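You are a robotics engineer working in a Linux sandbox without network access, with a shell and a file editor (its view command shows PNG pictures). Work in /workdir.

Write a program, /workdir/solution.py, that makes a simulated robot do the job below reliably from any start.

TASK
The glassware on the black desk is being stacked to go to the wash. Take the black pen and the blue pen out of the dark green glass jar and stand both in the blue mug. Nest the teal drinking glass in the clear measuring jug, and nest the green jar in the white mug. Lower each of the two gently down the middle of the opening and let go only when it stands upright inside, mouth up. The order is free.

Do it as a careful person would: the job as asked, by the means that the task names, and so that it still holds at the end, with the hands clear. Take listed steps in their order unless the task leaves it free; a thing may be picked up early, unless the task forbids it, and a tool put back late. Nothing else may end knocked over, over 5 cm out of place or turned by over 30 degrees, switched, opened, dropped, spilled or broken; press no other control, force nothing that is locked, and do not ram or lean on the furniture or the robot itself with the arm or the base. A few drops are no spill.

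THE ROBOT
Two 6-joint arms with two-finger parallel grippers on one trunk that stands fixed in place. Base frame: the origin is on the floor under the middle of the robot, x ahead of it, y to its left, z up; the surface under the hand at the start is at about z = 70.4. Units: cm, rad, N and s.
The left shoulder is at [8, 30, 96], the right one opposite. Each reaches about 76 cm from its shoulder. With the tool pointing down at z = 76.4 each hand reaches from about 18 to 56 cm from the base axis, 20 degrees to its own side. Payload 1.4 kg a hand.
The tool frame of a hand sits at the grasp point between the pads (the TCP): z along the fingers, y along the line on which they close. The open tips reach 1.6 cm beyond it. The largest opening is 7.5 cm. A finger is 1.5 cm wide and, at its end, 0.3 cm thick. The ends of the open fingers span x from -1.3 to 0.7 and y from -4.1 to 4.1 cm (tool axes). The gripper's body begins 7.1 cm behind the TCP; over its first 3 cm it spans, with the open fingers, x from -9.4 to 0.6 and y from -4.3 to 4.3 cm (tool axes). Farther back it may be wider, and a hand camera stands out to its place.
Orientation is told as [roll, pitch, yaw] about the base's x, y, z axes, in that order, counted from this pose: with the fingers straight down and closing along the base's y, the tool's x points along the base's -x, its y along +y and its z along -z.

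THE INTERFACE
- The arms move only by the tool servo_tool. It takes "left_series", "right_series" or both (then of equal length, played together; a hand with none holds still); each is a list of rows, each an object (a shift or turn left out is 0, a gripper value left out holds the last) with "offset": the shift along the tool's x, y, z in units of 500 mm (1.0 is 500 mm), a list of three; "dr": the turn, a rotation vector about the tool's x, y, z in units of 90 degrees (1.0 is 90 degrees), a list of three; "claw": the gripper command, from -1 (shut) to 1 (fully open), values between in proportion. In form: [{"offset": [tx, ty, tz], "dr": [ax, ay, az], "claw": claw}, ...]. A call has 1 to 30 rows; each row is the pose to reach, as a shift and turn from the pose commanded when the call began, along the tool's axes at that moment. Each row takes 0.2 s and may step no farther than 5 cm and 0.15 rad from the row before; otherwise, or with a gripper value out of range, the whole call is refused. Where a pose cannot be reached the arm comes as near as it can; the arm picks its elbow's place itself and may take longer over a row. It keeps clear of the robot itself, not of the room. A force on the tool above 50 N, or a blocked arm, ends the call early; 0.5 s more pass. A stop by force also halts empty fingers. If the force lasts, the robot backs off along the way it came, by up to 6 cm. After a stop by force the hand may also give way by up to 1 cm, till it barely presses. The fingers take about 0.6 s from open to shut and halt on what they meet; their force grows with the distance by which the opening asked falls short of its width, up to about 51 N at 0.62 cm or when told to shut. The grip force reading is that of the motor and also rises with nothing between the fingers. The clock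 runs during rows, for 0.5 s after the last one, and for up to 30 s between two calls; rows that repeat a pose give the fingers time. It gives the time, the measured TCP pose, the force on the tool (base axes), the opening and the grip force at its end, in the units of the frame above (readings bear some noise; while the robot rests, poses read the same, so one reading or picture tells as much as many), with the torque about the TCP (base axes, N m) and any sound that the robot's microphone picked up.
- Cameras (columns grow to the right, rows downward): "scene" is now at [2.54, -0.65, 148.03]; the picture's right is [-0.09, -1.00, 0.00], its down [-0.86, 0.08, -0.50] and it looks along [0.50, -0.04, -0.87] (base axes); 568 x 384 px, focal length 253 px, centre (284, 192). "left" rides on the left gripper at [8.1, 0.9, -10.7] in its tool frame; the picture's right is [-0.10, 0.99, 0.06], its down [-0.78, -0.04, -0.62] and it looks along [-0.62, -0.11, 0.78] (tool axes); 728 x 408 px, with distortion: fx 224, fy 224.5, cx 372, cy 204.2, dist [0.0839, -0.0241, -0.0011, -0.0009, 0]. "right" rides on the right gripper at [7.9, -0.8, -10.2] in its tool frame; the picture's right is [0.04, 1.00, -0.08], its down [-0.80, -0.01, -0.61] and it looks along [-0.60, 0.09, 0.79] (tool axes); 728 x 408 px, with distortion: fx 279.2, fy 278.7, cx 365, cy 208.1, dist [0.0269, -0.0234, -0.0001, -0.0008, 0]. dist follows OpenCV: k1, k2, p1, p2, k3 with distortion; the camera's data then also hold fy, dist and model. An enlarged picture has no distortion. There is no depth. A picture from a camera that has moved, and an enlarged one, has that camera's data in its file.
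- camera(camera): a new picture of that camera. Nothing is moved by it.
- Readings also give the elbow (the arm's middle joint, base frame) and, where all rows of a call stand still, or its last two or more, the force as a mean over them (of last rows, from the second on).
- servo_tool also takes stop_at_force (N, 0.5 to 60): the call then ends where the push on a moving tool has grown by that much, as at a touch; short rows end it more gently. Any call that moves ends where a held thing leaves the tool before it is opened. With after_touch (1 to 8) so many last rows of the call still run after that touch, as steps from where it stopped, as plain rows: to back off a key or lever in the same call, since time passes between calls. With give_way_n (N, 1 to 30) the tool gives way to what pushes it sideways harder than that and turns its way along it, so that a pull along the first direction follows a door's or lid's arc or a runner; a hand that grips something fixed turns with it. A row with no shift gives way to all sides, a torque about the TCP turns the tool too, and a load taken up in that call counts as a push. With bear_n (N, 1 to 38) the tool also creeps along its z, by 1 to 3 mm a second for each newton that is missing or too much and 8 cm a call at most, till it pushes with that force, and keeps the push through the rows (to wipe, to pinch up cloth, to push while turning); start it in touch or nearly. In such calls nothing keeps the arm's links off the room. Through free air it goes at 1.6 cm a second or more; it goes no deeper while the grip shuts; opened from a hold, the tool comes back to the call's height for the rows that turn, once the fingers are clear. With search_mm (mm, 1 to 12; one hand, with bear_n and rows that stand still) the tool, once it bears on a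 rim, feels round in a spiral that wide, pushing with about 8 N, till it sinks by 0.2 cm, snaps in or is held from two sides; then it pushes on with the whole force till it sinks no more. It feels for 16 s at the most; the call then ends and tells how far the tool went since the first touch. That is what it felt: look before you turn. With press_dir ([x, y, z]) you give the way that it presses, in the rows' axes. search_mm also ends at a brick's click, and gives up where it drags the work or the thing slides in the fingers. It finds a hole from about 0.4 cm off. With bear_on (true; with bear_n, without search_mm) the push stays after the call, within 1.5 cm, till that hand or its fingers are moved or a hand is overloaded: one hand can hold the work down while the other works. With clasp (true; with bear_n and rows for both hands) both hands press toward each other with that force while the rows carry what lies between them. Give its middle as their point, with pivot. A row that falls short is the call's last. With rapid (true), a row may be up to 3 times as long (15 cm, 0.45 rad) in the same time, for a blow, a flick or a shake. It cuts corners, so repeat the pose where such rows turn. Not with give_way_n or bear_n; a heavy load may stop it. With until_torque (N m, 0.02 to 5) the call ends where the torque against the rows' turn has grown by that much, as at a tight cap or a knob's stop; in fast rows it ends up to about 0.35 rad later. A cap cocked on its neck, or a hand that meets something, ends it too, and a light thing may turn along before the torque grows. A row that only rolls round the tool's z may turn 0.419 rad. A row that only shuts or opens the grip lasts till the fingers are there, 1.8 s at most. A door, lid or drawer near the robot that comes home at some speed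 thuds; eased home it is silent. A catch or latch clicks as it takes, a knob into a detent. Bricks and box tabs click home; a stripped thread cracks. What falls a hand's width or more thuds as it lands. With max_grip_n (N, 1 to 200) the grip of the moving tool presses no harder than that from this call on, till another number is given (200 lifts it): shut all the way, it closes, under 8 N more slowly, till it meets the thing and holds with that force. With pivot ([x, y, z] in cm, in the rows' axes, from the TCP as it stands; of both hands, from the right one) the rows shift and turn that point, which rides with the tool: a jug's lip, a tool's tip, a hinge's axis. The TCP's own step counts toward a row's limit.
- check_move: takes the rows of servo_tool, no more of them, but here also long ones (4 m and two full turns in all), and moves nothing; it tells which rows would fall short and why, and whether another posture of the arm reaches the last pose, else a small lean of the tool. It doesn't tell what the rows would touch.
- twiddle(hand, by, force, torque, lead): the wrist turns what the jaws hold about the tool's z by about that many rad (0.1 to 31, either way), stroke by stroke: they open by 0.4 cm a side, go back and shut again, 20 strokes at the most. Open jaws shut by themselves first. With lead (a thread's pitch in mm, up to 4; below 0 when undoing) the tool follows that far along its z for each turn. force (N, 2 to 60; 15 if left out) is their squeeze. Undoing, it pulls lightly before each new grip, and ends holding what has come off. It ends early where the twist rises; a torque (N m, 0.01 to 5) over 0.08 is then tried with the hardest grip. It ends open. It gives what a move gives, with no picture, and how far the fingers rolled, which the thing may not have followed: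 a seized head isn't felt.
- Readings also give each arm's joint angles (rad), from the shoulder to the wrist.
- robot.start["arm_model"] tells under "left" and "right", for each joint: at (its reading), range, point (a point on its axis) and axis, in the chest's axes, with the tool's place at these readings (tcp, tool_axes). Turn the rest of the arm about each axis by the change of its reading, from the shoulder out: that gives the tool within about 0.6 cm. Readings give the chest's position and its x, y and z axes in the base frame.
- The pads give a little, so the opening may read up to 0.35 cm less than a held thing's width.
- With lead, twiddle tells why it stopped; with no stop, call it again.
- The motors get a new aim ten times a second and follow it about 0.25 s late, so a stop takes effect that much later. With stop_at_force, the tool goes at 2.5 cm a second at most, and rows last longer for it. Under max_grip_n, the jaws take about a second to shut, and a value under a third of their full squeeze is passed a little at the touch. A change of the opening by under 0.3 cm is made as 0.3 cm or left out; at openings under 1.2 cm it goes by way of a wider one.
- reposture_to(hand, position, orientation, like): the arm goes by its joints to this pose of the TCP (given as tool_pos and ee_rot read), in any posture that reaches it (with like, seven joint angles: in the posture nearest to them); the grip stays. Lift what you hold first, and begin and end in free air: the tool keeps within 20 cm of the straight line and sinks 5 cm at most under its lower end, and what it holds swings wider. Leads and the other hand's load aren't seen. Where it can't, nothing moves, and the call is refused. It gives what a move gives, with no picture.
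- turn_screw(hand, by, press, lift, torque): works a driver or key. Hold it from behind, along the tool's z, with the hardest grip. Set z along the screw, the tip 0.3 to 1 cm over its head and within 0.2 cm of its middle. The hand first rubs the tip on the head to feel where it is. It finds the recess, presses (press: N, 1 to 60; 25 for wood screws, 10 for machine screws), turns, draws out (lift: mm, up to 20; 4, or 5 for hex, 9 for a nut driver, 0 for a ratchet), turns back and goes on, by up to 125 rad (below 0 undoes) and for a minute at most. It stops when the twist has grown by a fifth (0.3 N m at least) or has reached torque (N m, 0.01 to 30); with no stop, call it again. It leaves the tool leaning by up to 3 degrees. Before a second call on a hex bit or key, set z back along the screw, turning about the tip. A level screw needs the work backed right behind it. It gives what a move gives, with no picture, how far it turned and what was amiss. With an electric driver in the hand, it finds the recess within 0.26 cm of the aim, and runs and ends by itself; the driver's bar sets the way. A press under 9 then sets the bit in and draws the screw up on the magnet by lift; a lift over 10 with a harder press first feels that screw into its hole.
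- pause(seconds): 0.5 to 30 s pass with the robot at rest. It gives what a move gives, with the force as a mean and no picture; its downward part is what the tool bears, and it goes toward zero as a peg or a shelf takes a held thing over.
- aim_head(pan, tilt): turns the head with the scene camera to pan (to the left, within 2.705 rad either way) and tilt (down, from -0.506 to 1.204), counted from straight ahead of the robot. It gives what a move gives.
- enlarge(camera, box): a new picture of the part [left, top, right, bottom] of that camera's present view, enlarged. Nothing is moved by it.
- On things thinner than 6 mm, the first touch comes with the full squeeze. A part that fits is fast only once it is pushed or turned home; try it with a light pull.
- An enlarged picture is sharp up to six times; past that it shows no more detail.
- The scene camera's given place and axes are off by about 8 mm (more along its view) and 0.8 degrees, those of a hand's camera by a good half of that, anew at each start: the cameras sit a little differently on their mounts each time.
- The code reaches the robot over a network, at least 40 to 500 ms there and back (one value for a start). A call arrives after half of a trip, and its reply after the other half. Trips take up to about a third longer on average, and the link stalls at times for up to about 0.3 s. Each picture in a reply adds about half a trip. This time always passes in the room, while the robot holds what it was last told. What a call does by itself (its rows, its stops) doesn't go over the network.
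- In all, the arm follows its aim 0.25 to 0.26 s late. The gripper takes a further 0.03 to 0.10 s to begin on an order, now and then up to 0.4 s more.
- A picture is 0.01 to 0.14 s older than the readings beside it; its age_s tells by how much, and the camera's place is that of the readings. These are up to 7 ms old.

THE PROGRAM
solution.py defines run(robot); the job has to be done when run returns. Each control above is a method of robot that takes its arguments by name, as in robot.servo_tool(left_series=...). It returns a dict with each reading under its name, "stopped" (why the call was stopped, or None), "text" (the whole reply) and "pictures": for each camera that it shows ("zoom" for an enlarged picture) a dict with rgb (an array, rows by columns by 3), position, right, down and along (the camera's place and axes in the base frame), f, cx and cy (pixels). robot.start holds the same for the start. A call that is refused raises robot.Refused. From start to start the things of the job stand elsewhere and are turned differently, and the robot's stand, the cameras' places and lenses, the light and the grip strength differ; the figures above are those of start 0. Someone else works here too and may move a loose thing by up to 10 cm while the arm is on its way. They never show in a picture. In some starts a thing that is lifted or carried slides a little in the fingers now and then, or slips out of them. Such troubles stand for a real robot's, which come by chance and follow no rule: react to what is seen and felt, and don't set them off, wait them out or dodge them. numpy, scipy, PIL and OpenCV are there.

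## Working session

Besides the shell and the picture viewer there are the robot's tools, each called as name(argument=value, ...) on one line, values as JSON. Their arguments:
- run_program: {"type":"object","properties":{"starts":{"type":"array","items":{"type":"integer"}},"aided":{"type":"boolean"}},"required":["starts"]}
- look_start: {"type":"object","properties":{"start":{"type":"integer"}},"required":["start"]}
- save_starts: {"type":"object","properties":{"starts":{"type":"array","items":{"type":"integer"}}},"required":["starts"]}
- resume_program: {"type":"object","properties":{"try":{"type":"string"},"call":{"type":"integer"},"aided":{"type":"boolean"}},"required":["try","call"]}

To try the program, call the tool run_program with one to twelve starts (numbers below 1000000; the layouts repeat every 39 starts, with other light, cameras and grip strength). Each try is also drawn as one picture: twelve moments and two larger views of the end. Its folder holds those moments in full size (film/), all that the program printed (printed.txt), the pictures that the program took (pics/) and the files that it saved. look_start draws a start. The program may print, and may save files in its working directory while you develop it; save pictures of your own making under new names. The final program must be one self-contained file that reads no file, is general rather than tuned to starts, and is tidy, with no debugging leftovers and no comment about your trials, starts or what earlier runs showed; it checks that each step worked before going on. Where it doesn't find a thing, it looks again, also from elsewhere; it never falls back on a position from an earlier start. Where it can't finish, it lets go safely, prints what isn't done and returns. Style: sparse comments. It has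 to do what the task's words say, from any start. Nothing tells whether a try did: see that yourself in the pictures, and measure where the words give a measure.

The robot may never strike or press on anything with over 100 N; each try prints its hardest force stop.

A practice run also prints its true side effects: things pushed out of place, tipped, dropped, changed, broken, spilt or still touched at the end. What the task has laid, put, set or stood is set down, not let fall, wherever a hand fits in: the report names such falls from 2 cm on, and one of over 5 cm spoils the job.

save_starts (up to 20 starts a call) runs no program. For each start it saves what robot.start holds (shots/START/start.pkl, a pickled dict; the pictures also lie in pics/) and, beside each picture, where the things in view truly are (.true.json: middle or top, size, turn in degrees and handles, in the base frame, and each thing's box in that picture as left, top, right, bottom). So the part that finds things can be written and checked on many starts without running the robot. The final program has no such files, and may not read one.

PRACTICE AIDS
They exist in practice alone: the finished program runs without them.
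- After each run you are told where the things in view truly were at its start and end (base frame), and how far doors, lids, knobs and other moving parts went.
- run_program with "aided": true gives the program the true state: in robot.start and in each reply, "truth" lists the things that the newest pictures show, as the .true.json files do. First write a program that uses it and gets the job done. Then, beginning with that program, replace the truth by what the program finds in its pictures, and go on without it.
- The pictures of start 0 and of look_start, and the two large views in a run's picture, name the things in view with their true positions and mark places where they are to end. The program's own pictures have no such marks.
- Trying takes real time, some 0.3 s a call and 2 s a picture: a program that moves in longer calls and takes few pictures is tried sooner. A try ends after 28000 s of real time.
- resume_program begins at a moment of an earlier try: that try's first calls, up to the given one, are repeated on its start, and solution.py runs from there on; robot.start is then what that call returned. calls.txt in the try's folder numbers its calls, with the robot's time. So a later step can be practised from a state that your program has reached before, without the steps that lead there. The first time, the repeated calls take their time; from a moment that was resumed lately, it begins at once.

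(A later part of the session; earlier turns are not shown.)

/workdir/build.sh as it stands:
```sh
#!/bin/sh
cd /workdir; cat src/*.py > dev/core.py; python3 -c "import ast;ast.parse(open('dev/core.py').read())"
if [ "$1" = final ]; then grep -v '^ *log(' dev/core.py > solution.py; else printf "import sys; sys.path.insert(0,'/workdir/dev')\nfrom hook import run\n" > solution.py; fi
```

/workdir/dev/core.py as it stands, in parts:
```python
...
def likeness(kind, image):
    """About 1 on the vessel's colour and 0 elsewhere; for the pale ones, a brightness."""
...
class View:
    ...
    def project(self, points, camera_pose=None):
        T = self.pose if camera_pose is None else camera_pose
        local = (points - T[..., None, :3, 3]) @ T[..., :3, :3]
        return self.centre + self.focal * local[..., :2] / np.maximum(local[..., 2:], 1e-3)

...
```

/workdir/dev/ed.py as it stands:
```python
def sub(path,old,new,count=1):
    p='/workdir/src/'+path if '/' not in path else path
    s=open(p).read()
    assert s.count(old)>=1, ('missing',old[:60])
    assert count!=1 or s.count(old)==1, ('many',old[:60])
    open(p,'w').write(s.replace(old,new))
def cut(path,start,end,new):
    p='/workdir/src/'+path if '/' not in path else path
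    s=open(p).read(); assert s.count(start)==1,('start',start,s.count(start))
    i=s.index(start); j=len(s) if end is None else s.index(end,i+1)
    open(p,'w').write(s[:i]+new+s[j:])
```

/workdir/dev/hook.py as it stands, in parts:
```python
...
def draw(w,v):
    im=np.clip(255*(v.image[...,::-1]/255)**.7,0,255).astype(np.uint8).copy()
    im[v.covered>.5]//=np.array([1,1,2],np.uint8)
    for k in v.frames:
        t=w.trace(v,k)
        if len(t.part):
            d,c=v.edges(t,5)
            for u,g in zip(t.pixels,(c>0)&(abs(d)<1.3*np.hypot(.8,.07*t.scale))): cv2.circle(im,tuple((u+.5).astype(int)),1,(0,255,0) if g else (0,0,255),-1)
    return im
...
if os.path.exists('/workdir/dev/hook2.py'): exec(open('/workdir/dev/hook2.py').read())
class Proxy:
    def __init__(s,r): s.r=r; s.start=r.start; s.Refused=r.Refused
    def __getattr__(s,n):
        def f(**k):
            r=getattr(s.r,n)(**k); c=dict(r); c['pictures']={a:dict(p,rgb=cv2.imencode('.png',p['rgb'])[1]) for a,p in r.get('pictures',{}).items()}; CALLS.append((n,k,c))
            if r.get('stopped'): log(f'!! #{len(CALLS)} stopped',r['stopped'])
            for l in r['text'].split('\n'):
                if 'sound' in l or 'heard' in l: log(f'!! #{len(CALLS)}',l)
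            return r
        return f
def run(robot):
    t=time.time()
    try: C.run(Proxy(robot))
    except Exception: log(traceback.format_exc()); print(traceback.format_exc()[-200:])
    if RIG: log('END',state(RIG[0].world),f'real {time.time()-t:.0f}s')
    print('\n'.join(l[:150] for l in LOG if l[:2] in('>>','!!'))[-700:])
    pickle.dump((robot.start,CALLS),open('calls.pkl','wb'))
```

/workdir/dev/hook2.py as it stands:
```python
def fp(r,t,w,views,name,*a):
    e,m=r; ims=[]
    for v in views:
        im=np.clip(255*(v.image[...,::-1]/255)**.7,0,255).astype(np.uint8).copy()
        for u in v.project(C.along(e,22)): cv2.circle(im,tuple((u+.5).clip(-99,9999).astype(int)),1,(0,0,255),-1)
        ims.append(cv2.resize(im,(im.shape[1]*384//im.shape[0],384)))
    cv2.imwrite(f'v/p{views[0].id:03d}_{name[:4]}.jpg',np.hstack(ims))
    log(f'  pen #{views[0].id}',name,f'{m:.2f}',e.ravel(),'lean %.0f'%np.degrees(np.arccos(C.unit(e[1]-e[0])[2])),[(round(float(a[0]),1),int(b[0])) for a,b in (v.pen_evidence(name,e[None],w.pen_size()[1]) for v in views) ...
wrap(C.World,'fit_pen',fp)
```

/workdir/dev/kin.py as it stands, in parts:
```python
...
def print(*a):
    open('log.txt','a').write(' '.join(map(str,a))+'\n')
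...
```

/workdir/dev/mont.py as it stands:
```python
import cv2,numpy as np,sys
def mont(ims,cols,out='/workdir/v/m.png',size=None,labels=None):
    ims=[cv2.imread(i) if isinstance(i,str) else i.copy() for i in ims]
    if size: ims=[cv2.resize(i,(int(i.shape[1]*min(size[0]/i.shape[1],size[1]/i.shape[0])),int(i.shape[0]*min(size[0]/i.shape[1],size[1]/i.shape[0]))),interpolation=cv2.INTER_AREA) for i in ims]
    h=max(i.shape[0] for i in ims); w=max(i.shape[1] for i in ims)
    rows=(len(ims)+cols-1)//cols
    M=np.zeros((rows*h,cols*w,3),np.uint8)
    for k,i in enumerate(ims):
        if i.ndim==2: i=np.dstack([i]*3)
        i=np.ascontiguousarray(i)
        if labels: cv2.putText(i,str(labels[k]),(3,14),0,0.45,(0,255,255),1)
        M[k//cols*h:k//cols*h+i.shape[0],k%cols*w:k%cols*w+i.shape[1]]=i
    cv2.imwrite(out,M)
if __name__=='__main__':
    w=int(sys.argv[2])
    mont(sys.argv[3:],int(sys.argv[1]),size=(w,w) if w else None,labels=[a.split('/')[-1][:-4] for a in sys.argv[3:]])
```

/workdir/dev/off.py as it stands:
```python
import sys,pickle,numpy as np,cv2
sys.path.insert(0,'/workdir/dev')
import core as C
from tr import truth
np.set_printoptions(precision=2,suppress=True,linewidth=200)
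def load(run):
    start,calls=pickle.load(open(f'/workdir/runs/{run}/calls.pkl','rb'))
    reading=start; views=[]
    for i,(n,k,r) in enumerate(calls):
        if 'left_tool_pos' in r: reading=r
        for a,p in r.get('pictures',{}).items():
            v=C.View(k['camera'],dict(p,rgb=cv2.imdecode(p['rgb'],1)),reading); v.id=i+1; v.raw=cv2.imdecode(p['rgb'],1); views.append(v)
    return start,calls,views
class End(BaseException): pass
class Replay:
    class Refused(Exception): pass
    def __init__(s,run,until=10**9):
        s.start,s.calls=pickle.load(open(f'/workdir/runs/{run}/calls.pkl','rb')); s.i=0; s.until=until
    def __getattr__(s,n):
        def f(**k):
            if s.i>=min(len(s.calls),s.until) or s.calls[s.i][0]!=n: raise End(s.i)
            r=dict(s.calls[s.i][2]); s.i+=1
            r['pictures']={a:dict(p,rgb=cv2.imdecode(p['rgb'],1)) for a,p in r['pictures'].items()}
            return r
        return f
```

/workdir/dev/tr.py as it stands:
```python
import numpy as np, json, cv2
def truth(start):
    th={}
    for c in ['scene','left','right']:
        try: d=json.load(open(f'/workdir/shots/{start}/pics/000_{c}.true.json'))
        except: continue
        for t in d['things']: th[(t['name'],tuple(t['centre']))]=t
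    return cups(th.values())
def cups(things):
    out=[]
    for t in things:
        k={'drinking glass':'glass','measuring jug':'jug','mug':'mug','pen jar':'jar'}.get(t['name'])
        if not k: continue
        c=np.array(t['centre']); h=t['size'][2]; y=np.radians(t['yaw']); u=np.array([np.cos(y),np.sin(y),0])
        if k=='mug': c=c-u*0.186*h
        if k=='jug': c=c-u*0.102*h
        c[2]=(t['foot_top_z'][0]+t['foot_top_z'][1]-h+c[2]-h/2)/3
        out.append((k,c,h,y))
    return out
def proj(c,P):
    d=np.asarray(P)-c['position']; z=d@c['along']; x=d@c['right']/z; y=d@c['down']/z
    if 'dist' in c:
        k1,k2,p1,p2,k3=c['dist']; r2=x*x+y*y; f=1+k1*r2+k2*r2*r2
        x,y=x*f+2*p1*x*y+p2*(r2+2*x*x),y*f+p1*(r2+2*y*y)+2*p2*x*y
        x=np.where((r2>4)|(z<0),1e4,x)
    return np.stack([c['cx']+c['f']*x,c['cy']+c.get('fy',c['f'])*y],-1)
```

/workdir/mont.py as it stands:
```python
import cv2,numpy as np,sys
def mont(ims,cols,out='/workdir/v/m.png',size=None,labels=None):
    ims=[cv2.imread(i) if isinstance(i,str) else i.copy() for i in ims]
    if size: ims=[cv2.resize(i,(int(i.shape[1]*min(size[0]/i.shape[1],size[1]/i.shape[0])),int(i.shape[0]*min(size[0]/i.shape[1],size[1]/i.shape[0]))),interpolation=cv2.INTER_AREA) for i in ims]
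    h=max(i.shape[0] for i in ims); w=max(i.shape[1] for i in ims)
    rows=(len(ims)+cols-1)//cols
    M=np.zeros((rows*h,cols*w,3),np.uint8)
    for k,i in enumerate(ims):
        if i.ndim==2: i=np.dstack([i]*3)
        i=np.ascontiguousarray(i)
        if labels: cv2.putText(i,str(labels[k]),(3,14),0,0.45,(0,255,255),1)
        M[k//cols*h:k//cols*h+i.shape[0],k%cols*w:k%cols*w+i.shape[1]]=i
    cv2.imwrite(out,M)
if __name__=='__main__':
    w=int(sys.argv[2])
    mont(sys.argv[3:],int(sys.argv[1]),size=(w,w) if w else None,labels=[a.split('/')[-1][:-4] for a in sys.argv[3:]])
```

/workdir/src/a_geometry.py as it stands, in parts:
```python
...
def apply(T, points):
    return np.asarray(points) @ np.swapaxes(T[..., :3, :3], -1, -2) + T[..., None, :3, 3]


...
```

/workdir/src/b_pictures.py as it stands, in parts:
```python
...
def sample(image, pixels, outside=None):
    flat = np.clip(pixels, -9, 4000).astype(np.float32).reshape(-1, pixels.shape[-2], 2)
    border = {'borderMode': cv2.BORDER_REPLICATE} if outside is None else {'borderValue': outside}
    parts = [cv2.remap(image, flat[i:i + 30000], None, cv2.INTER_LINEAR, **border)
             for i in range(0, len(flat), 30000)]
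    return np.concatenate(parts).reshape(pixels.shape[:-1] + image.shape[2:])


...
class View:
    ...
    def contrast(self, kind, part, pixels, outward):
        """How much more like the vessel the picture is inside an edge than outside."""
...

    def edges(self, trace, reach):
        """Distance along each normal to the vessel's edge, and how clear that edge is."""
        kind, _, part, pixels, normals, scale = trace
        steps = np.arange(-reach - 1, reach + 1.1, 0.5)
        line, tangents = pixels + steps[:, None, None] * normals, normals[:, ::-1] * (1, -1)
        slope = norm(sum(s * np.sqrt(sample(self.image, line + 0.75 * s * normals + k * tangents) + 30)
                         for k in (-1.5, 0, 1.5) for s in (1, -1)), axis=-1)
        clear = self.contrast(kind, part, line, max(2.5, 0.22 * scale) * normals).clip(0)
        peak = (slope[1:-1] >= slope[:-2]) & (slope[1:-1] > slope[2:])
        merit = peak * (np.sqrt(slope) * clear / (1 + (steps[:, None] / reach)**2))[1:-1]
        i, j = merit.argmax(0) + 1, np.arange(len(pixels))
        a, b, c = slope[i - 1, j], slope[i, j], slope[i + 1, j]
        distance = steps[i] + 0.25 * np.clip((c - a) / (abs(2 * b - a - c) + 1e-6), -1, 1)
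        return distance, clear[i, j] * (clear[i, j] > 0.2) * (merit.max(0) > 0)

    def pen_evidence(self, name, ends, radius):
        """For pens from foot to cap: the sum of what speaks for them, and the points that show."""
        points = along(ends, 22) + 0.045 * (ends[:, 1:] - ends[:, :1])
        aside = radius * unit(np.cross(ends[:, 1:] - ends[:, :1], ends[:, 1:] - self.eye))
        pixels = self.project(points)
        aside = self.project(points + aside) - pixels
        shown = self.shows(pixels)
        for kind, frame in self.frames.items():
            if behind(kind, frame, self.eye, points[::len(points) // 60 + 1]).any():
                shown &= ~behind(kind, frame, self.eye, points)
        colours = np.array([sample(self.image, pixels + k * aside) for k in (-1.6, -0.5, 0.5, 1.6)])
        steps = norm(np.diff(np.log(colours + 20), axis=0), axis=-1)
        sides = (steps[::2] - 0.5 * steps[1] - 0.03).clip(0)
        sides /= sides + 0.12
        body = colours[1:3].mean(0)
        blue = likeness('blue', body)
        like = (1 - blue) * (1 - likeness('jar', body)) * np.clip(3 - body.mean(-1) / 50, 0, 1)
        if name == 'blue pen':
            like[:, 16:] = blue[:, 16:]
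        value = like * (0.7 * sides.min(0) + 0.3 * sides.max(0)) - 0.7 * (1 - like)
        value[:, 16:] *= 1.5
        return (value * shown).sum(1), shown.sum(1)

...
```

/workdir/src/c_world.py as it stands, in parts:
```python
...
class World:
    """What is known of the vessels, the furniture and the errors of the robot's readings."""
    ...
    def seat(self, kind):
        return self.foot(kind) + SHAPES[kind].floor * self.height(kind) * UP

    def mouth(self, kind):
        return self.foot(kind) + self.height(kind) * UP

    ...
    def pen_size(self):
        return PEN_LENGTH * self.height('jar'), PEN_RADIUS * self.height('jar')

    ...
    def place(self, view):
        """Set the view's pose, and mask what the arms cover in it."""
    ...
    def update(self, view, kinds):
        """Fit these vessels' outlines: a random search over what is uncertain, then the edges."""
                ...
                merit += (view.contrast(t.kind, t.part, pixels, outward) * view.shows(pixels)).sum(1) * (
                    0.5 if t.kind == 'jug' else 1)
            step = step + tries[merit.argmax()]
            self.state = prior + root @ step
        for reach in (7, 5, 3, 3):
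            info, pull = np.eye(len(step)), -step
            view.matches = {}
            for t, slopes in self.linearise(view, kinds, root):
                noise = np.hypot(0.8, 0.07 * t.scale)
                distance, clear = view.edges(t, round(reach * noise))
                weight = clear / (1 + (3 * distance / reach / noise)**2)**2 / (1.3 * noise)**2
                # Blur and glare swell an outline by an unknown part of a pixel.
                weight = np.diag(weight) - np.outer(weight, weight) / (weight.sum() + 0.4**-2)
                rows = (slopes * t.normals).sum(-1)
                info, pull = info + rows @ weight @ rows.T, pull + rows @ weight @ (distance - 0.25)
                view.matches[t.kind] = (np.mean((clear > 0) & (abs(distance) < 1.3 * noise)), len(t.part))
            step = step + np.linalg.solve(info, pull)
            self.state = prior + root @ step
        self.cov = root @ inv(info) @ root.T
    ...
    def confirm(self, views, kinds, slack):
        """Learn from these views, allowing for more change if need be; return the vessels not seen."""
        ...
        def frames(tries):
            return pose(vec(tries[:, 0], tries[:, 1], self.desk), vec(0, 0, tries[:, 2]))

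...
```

View /workdir/v/m.png

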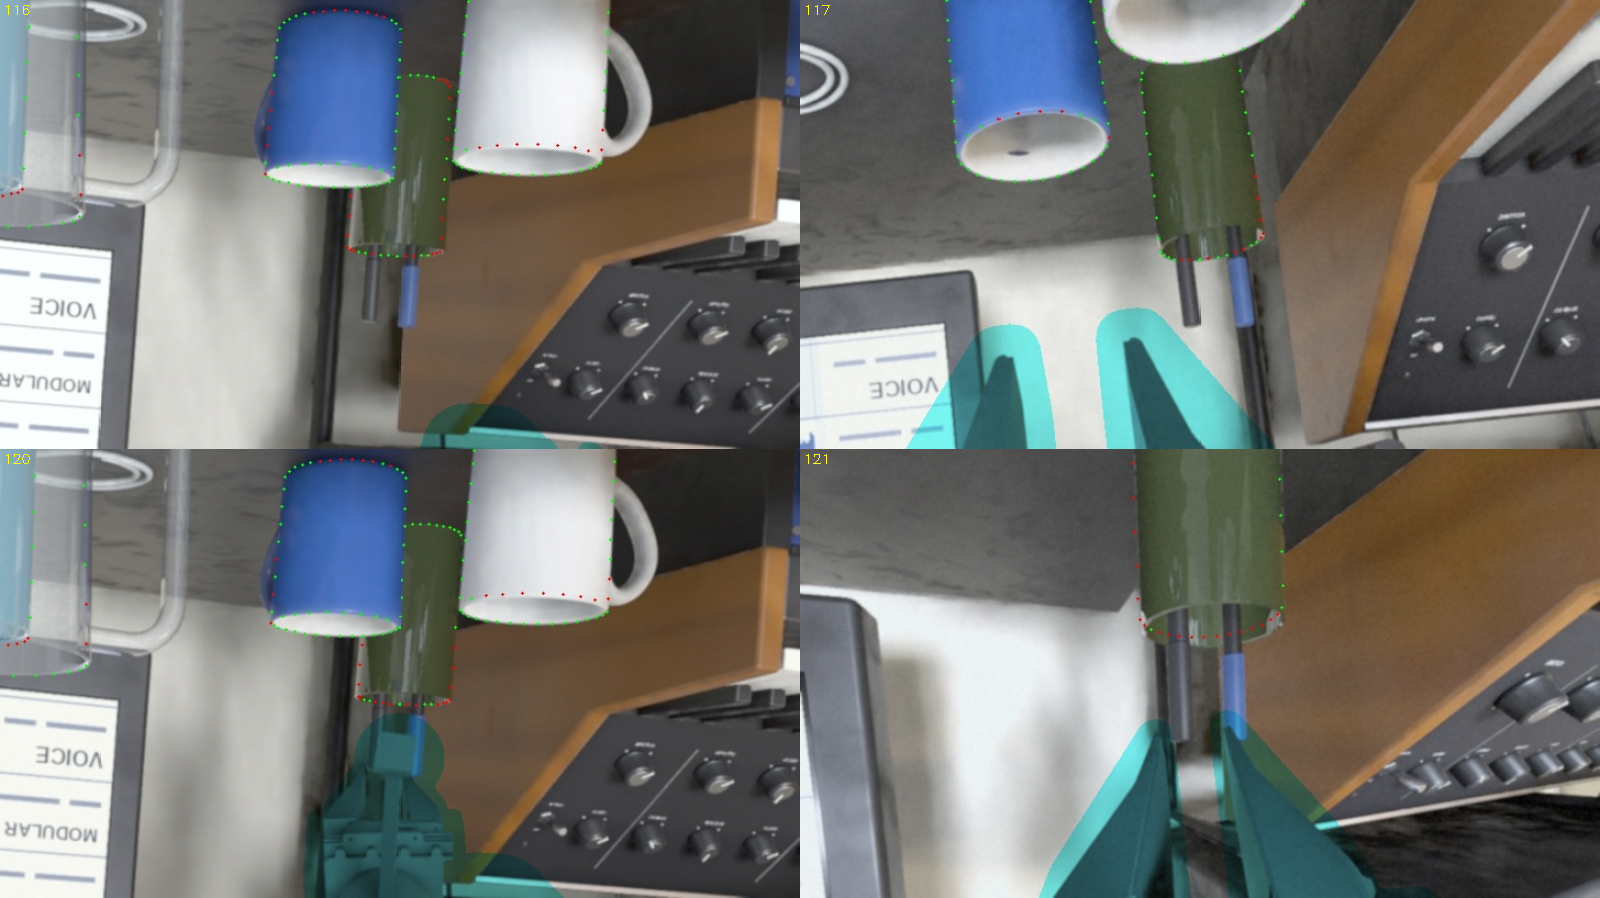

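```bash
cd /workdir/dev; for r in 2 25 6 16; do echo $r; grep 'obs #' ../runs/015_start$r/log.txt | grep -E ' (left|right) f[2-4][0-9][0-9] ' | grep -v ' f22[0-9] ' | grep -oE '#[0-9]+|jar:[0-9./]+' | tr '\n' ' ' | sed -E 's/(#[0-9]+ )+#/#/g; s/jar://g'; echo; done
cat > crop.py <<'EOF'
from off import *
from mont import mont
ims=[];L=[]
for a in sys.argv[2:]:
    run,n=a.split(':'); start,calls=pickle.load(open(f'/workdir/runs/{run}/calls.pkl','rb'))
    for k in n.split(','):
        im=cv2.imdecode(list(calls[int(k)-1][2]['pictures'].values())[0]['rgb'],1)
        m=cv2.blur(C.likeness('jar',im.astype(np.float32)),(81,81)); y,x=np.unravel_index(m.argmax(),m.shape)
        x=int(np.clip(x,120,im.shape[1]-120)); y=int(np.clip(y,140,im.shape[0]-140))
        ims.append(cv2.resize((255*(im[y-140:y+140,x-120:x+120,::-1]/255)**.7).astype(np.uint8),None,fx=2,fy=2,interpolation=cv2.INTER_CUBIC)); L.append(run[4:]+':'+k)
mont(ims,int(sys.argv[1]),labels=L)
EOF
```

```text
2
#16 0.62/40 #18 0.64/39 #20 0.61/41 #22 0.73/37 #25 0.77/30 #27 0.76/33 #29 0.79/38 #31 0.50/34 #56 0.47/15 #59 0.57/21 #74 0.92/13 #87 0.39/23 #90 0.48/23 #125 0.55/11 #128 0.38/21 #195 0.84/44 #222 0.67/43 #245 0.87/30 #262 0.62/21 #266 0.80/30 #291 0.86/36 #304 0.95/38 
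25
#25 0.87/31 #27 0.89/36 #29 0.89/36 #31 0.89/9 #52 0.56/36 #52 0.58/36 #52 0.61/36 #74 0.90/29 #86 0.70/43 #89 0.72/43 #89 0.67/43 #89 0.70/43 #152 0.57/23 #152 0.65/23 #152 0.65/23 #163 0.54/24 #163 0.54/24 #163 0.54/24 #182 0.57/28 #204 0.65/20 #226 0.57/23 #250 0.88/26 #266 0.84/25 #269 0.88/25 #274 0.69/29 #280 0.66/29 #280 0.34/29 #280 0.32/28 #285 0.72/29 #289 0.72/29 #289 0.60/30 #289 0.62/29 #294 0.66/29 #298 0.66/29 #298 0.57/30 #298 0.38/29 #304 0.64/25 #309 0.40/20 #309 0.67/21 #314 0.88/17 #321 0.87/15 
6
#30 0.60/48 #32 0.50/36 #34 0.65/34 #36 0.54/26 #30 0.60/48 #39 0.59/41 #41 0.66/38 #43 1.00/15 #45 0.52/27 #57 0.65/48 #69 0.43/28 #72 0.41/29 #75 0.78/27 #83 0.68/25 #90 0.64/25 #96 0.74/19 #113 0.80/10 #141 0.33/18 #141 0.33/18 #141 0.28/18 #156 0.39/18 #156 0.39/18 #156 0.33/18 #167 0.40/20 #167 0.40/20 #167 0.45/20 #193 0.68/19 #214 0.72/18 #214 0.67/18 #214 0.67/18 #260 0.55/22 #260 0.55/22 #260 0.55/22 #275 0.39/18 #275 0.47/17 #275 0.44/18 #278 0.39/18 #283 0.37/19 #283 0.37/19 #283 0.32/19 #290 0.37/19 #290 0.47/19 #290 0.68/19 #296 0.37/19 #296 0.58/19 #302 0.35/17 #302 0.72/18 #308 0.69/13 #316 0.64/11 
16
#15 0.83/48 #17 0.81/32 #19 0.64/39 #21 0.84/32 #121 0.44/25 #121 0.42/26 #121 0.42/26 #131 0.24/17 #131 0.19/16 #131 0.35/17 #140 0.39/18 #140 0.33/18 #140 0.33/18 #148 0.77/44 #159 0.76/41 #159 0.78/41 #159 0.74/42 
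```

```bash
cd /workdir/runs; python3 /workdir/dev/mont.py 3 640 015_start6/v/{141,156,260,275,283,302}.jpg 015_start25/v/{163,280,309}.jpg
```

```text
(no output)
```

View /workdir/v/m.png

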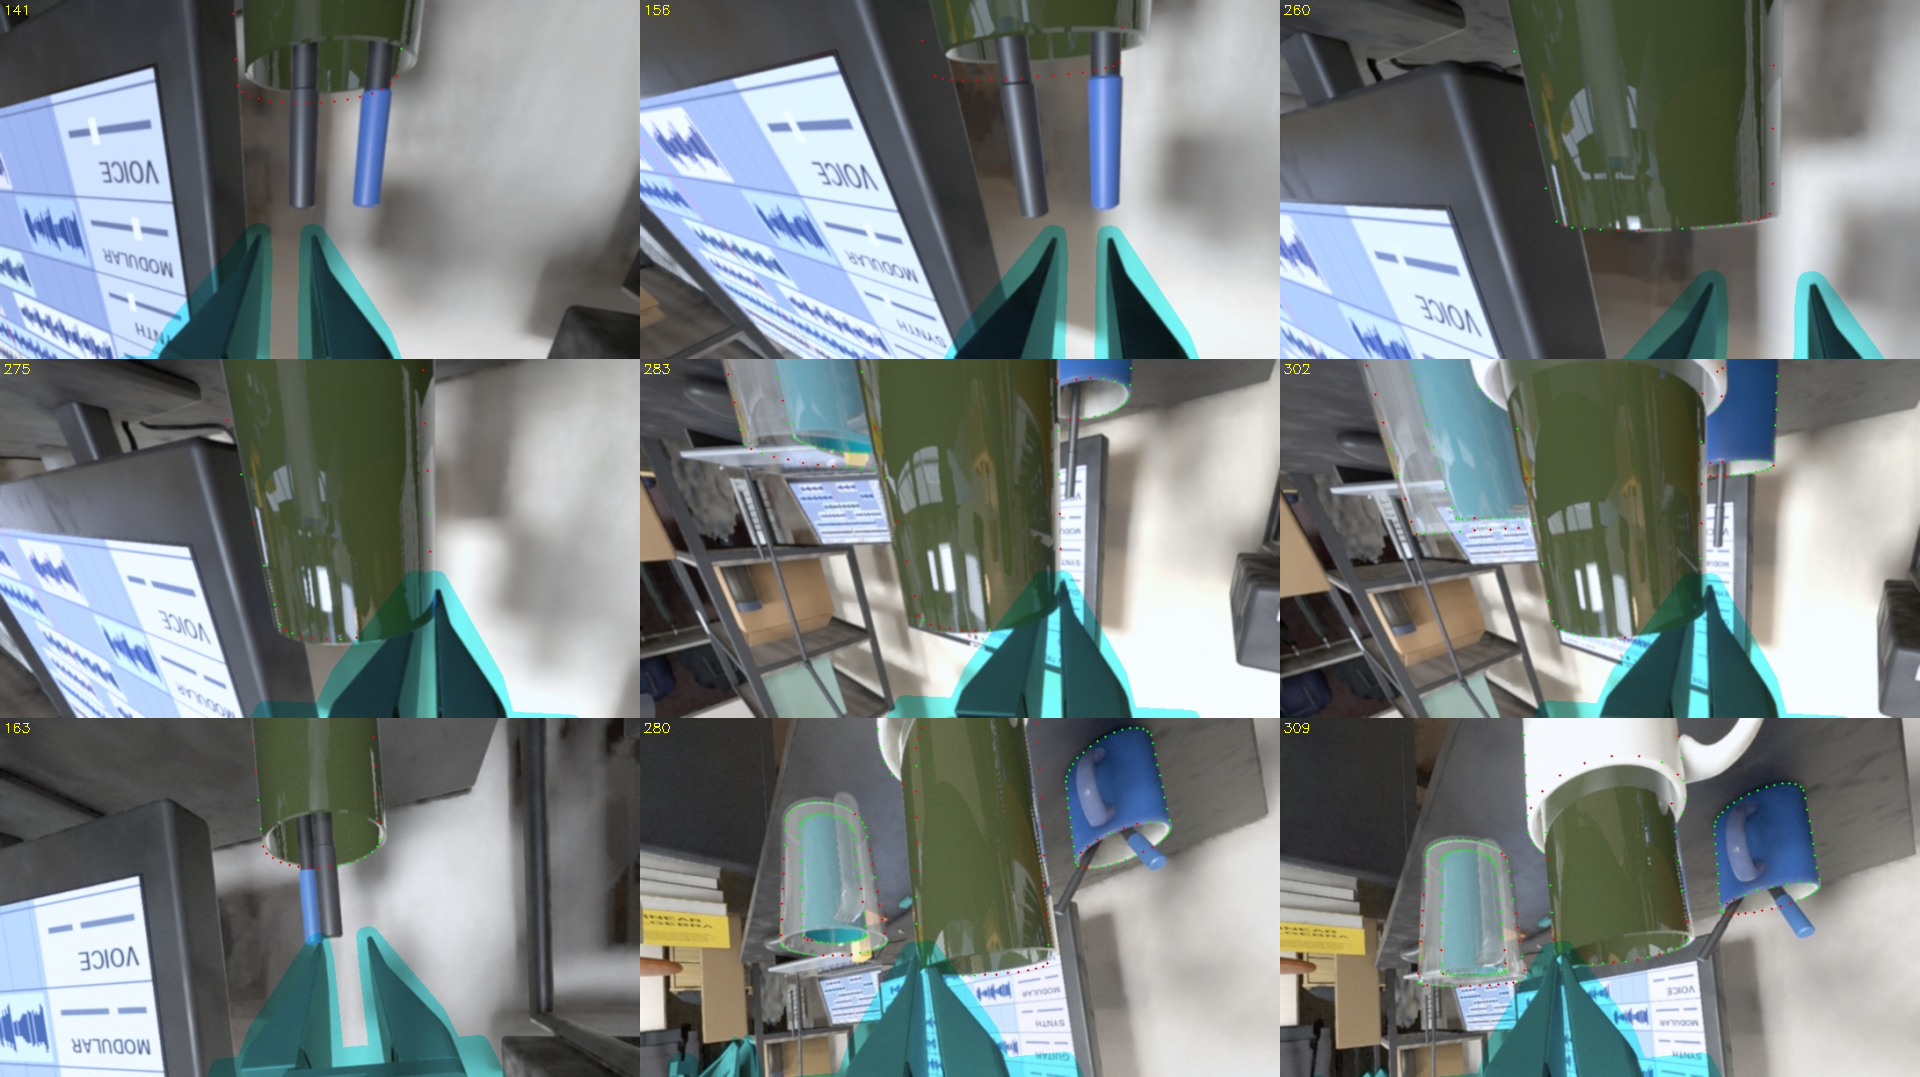

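```bash
cd /workdir/dev; cat > snap.py <<'EOF'
"""Replays a run with the code it ran with and stores the world before each confirm."""
from off import *
import copy
C.log=lambda *a:None; C.print=lambda *a:None
for run in sys.argv[1:]:
    R=Replay(run); S=[]
    f=C.World.confirm
    def g(w,views,kinds,slack): S.append((R.i,copy.deepcopy(w.__dict__),list(kinds),slack)); return f(w,views,kinds,slack)
    C.World.confirm=g
    try: C.run(R)
    except End as e: print('end',e)
    C.World.confirm=f
    print(run,R.i,len(S)); pickle.dump(S,open(f'/workdir/runs/{run}/snaps.pkl','wb'))
EOF
(python3 snap.py 015_start2 015_start25 & python3 snap.py 015_start6 015_start16; wait)
python3 - <<'EOF'
from ed import *
sub('/workdir/dev/hook.py',"class Proxy:","""SNAPS=[]
_cf=C.World.confirm
def _g(w,views,kinds,slack): SNAPS.append((len(CALLS),copy.deepcopy(w.__dict__),list(kinds),slack)); return _cf(w,views,kinds,slack)
C.World.confirm=_g
class Proxy:""")
sub('/workdir/dev/hook.py',"    pickle.dump((robot.start","    pickle.dump(SNAPS,open('snaps.pkl','wb'))\n    pickle.dump((robot.start")
from off import *
start,calls=pickle.load(open('/workdir/runs/015_start6/calls.pkl','rb'))
print(calls[140][1],[x for x in calls[140][2]['truth'] if 'pen' in x['name']])
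EOF
```

```text
015_start6 326 41
015_start16 169 23
015_start2 413 50
015_start25 331 47
{'camera': 'left', 'box': [135.0, 0.0, 645.0, 285.0]} [{'name': 'pen', 'centre': [76.8, 23.8, 86.9], 'size': [1.1, 1.1, 16.8], 'yaw': 160.0, 'tilt': 0, 'foot_top_z': [78.5, 95.4]}, {'name': 'pen', 'centre': [78.5, 26.6, 86.9], 'size': [1.1, 1.1, 16.8], 'yaw': 68.0, 'tilt': 0, 'foot_top_z': [78.5, 95.4]}, {'name': 'pen jar', 'centre': [78.6, 24.3, 84.3], 'size': [7.6, 7.4, 13.5], 'yaw': -99.0, 'tilt': 0, 'foot_top_z': [77.5, 91.0]}]
```

```bash
cd /workdir/dev; cat > cf.py <<'EOF'
from off import *
import hook, copy
from mont import mont
C.World.observe=hook.C.World.observe
hook.log=lambda *a:None; C.log=lambda *a:None
def snaps(run):
    start,calls,views=load(run); V={v.id:v for v in views}
    for i,d,kinds,slack in pickle.load(open(f'/workdir/runs/{run}/snaps.pkl','rb')):
        w=C.World(); w.__dict__.update(d)
        yield i,w,[V[i-2],V[i-1],V[i]],kinds,slack,calls
if __name__=='__main__':
    import os; os.chdir('/tmp'); ims=[];L=[]
    for run in sys.argv[2:]:
        run,_,pick=run.partition(':'); out=[]
        for i,w,vs,kinds,slack,calls in snaps(run):
            k=sys.argv[1]
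            if k not in kinds: continue
            w.place(vs[2]); 
            if C.norm(C.apply(vs[2].frames[k],[[0,0,1]])[0]-vs[2].eye)>28: continue
            m=w.confirm(vs,kinds,slack); out.append(f"{i}{'!' if m else ''}:"+'/'.join('%.0f'%(100*v.matches.get(k,(0,0))[0]) for v in vs))
            if str(i) in pick.split(','): ims.append(hook.draw(w,vs[2])); L.append(out[-1])
        print(run,*out)
    if ims: mont(ims,3,size=(640,640),labels=L)
EOF
python3 cf.py jar 015_start6 015_start25 015_start16 015_start2
python3 - <<'EOF'
from ed import *
cut('b_pictures.py','    def edges(self','    def pen_evidence','''    def edges(self, trace, reach):
        """Distance along each normal to the vessel's edge, its noise, and how clear that edge is."""
        kind, _, part, pixels, normals, scale = trace
        noise, tangents = np.hypot(0.8, 0.07 * scale), normals[:, ::-1] * (1, -1)
        # Before a bright background, reflections hide the jar's outermost green.
        shades = sample(self.image, pixels + np.multiply.outer((-0.9, -0.15, 0.1), scale * normals))[..., 1]
        glare = (kind == 'jar') * scale * np.clip(1.5 * shades[1:].max(0) / np.median(shades[0] + 1) - 2, 0, 1)
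        steps = np.arange(-round(reach * noise + 0.45 * glare.max()) - 1, reach * noise + 1.5, 0.5)[:, None]
        noises, line = np.hypot(noise, 0.25 * glare * (steps < 0)), pixels + steps[..., None] * normals
        slope = norm(sum(s * np.sqrt(sample(self.image, line + 0.75 * s * normals + k * tangents) + 30)
                         for k in (-1.5, 0, 1.5) for s in (1, -1)), axis=-1)
        clear = self.contrast(kind, part, line, np.maximum(2.5, 0.22 * scale + 0.1 * glare)[:, None] * normals)
        peak = (slope[1:-1] >= slope[:-2]) & (slope[1:-1] > slope[2:])
        merit = peak * (np.sqrt(slope) * clear.clip(0) / (1 + (steps / noises / reach)**2))[1:-1]
        i, j = merit.argmax(0) + 1, np.arange(len(pixels))
        a, b, c = slope[i - 1, j], slope[i, j], slope[i + 1, j]
        distance = steps[i, 0] + 0.25 * np.clip((c - a) / (abs(2 * b - a - c) + 1e-6), -1, 1)
        return distance, noises[i, j], clear[i, j] * (clear[i, j] > 0.2) * (merit.max(0) > 0)

''')
sub('c_world.py','''                noise = np.hypot(0.8, 0.07 * t.scale)
                distance, clear = view.edges(t, round(reach * noise))
''','''                distance, noise, clear = view.edges(t, reach)
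''')
sub('/workdir/dev/hook.py',"d,c=v.edges(t,5)","d,n,c=v.edges(t,3)")
sub('/workdir/dev/hook.py',"1.3*np.hypot(.8,.07*t.scale)","1.3*n")
sub('/workdir/dev/hook.py',"astype(int)),1,(0,255,0)","astype(int)),2,(0,255,0)")
EOF
cd ..; sh build.sh; cd dev; python3 cf.py jar 015_start6:141,156,260,275,283 015_start25:163,280 015_start16:121,131 015_start2
```

```text
015_start6 141:97/51/28 156:88/54/33 167:97/59/45 214:84/54/67 260:85/59/55 275:90/59/44 283:72/81/32 290:90/52/68 296:75/58/58 302:80/70/72 308:81/50/69 316:79/55/64
015_start25 152:64/52/65 163:64/44/54 204:61/60/65 250:92/62/88 266:100/75/84 274:65/83/69 280:79/49/32 285:82/62/72 289:90/62/62 294:57/60/66 298:91/54/38 304:67/59/64 309:0/61/67 314:0/71/88 321:0/75/87
015_start16 121:100/56/42 131:100/52/35 140:100/57/33 148:100/56/77 159:100/52/74
015_start2 195:87/70/84 245:92/86/87 291:95/96/86 304:100/77/95
015_start6 141:97/59/28 156:88/56/33 167:97/61/45 214:84/59/72 260:88/59/73 275:92/59/61 283:85/73/63 290:92/59/58 296:68/46/74 302:84/70/59 308:88/40/85 316:79/55/64
015_start25 152:67/60/61 163:71/60/62 204:69/65/80 250:92/69/92 266:100/83/92 274:74/86/72 280:83/41/32 285:100/70/76 289:100/62/70 294:87/68/72 298:95/62/75 304:88/68/68 309:0/61/71 314:0/71/88 321:0/75/87
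015_start16 121:100/55/54 131:100/56/41 140:100/57/56 148:100/55/77 159:100/52/79
015_start2 195:87/70/86 245:92/82/90 291:95/89/83 304:100/74/97
```

View /workdir/v/m.png

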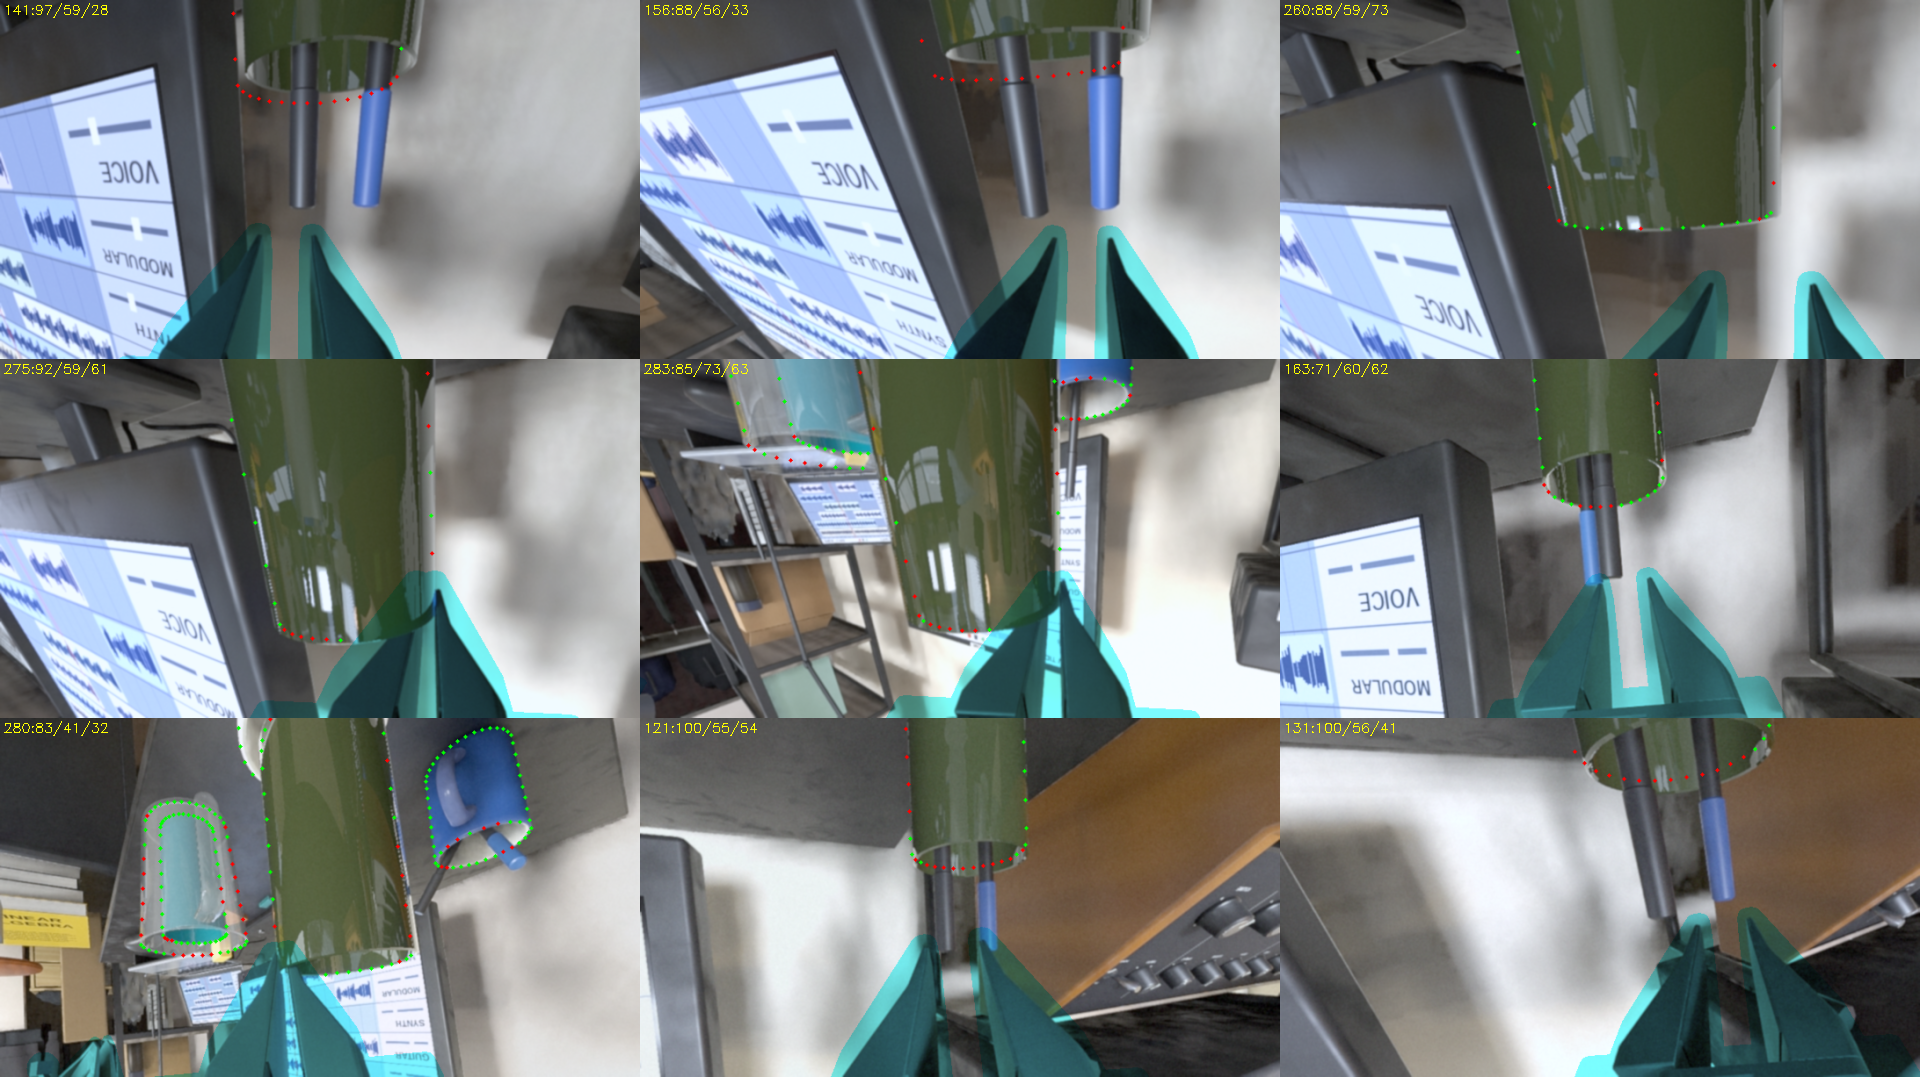

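```bash
cd /workdir/dev; cat > pc.py <<'EOF'
from cf import *
import os; os.chdir('/tmp'); ims=[]
for run in ['015_start6','015_start25','015_start16','015_start2']:
    for i,w,vs,kinds,slack,calls in snaps(run):
        if kinds==['jar']: break
    w.confirm(vs,kinds,slack); T=[x for c in calls[i-3:i] for x in c[2]['truth']]
    jar=[x for x in T if x['name']=='pen jar'][0]; pens={tuple(x['centre']):x for x in T if x['name']=='pen'}
    L=w.pen_size()[0]; print(run,i,L,[p['size'] for p in pens.values()])
    for v in vs[1:]:
        im=np.clip(255*(v.image[...,::-1]/255)**.7,0,255).astype(np.uint8); c=v.project(w.mouth('jar')[None]+2*C.UP)[0]; s=v.focal/C.norm(w.mouth('jar')-v.eye); k=45/s
        M=np.array([[k,0,200-k*c[0]],[0,k,200-k*c[1]]]); im=cv2.warpAffine(im,M,(400,400),flags=cv2.INTER_CUBIC)
        for p in pens:
            f=w.seat('jar')+(np.array(p)-jar['centre'])*(1,1,0)
            for t,u in zip(range(75,116,5),v.project(f+np.arange(.75,1.16,.05)[:,None]*L*C.UP)): cv2.circle(im,tuple((k*(u-c)+200.5).astype(int)),2,(0,255,255) if t==100 else (0,0,255),-1)
        ims.append(im)
mont(ims,4)
EOF
python3 pc.py
```

```text
015_start6 137 16.748376743517703 [[1.1, 1.1, 16.8], [1.1, 1.1, 16.8]]
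015_start25 147 15.109168928533666 [[1.0, 1.0, 15.3], [1.0, 1.0, 15.3]]
015_start16 117 15.04950838272916 [[1.0, 0.9, 15.0], [1.0, 0.9, 15.0]]
015_start2 190 13.923312994605315 [[0.9, 0.9, 13.8], [0.9, 0.9, 13.8]]
```

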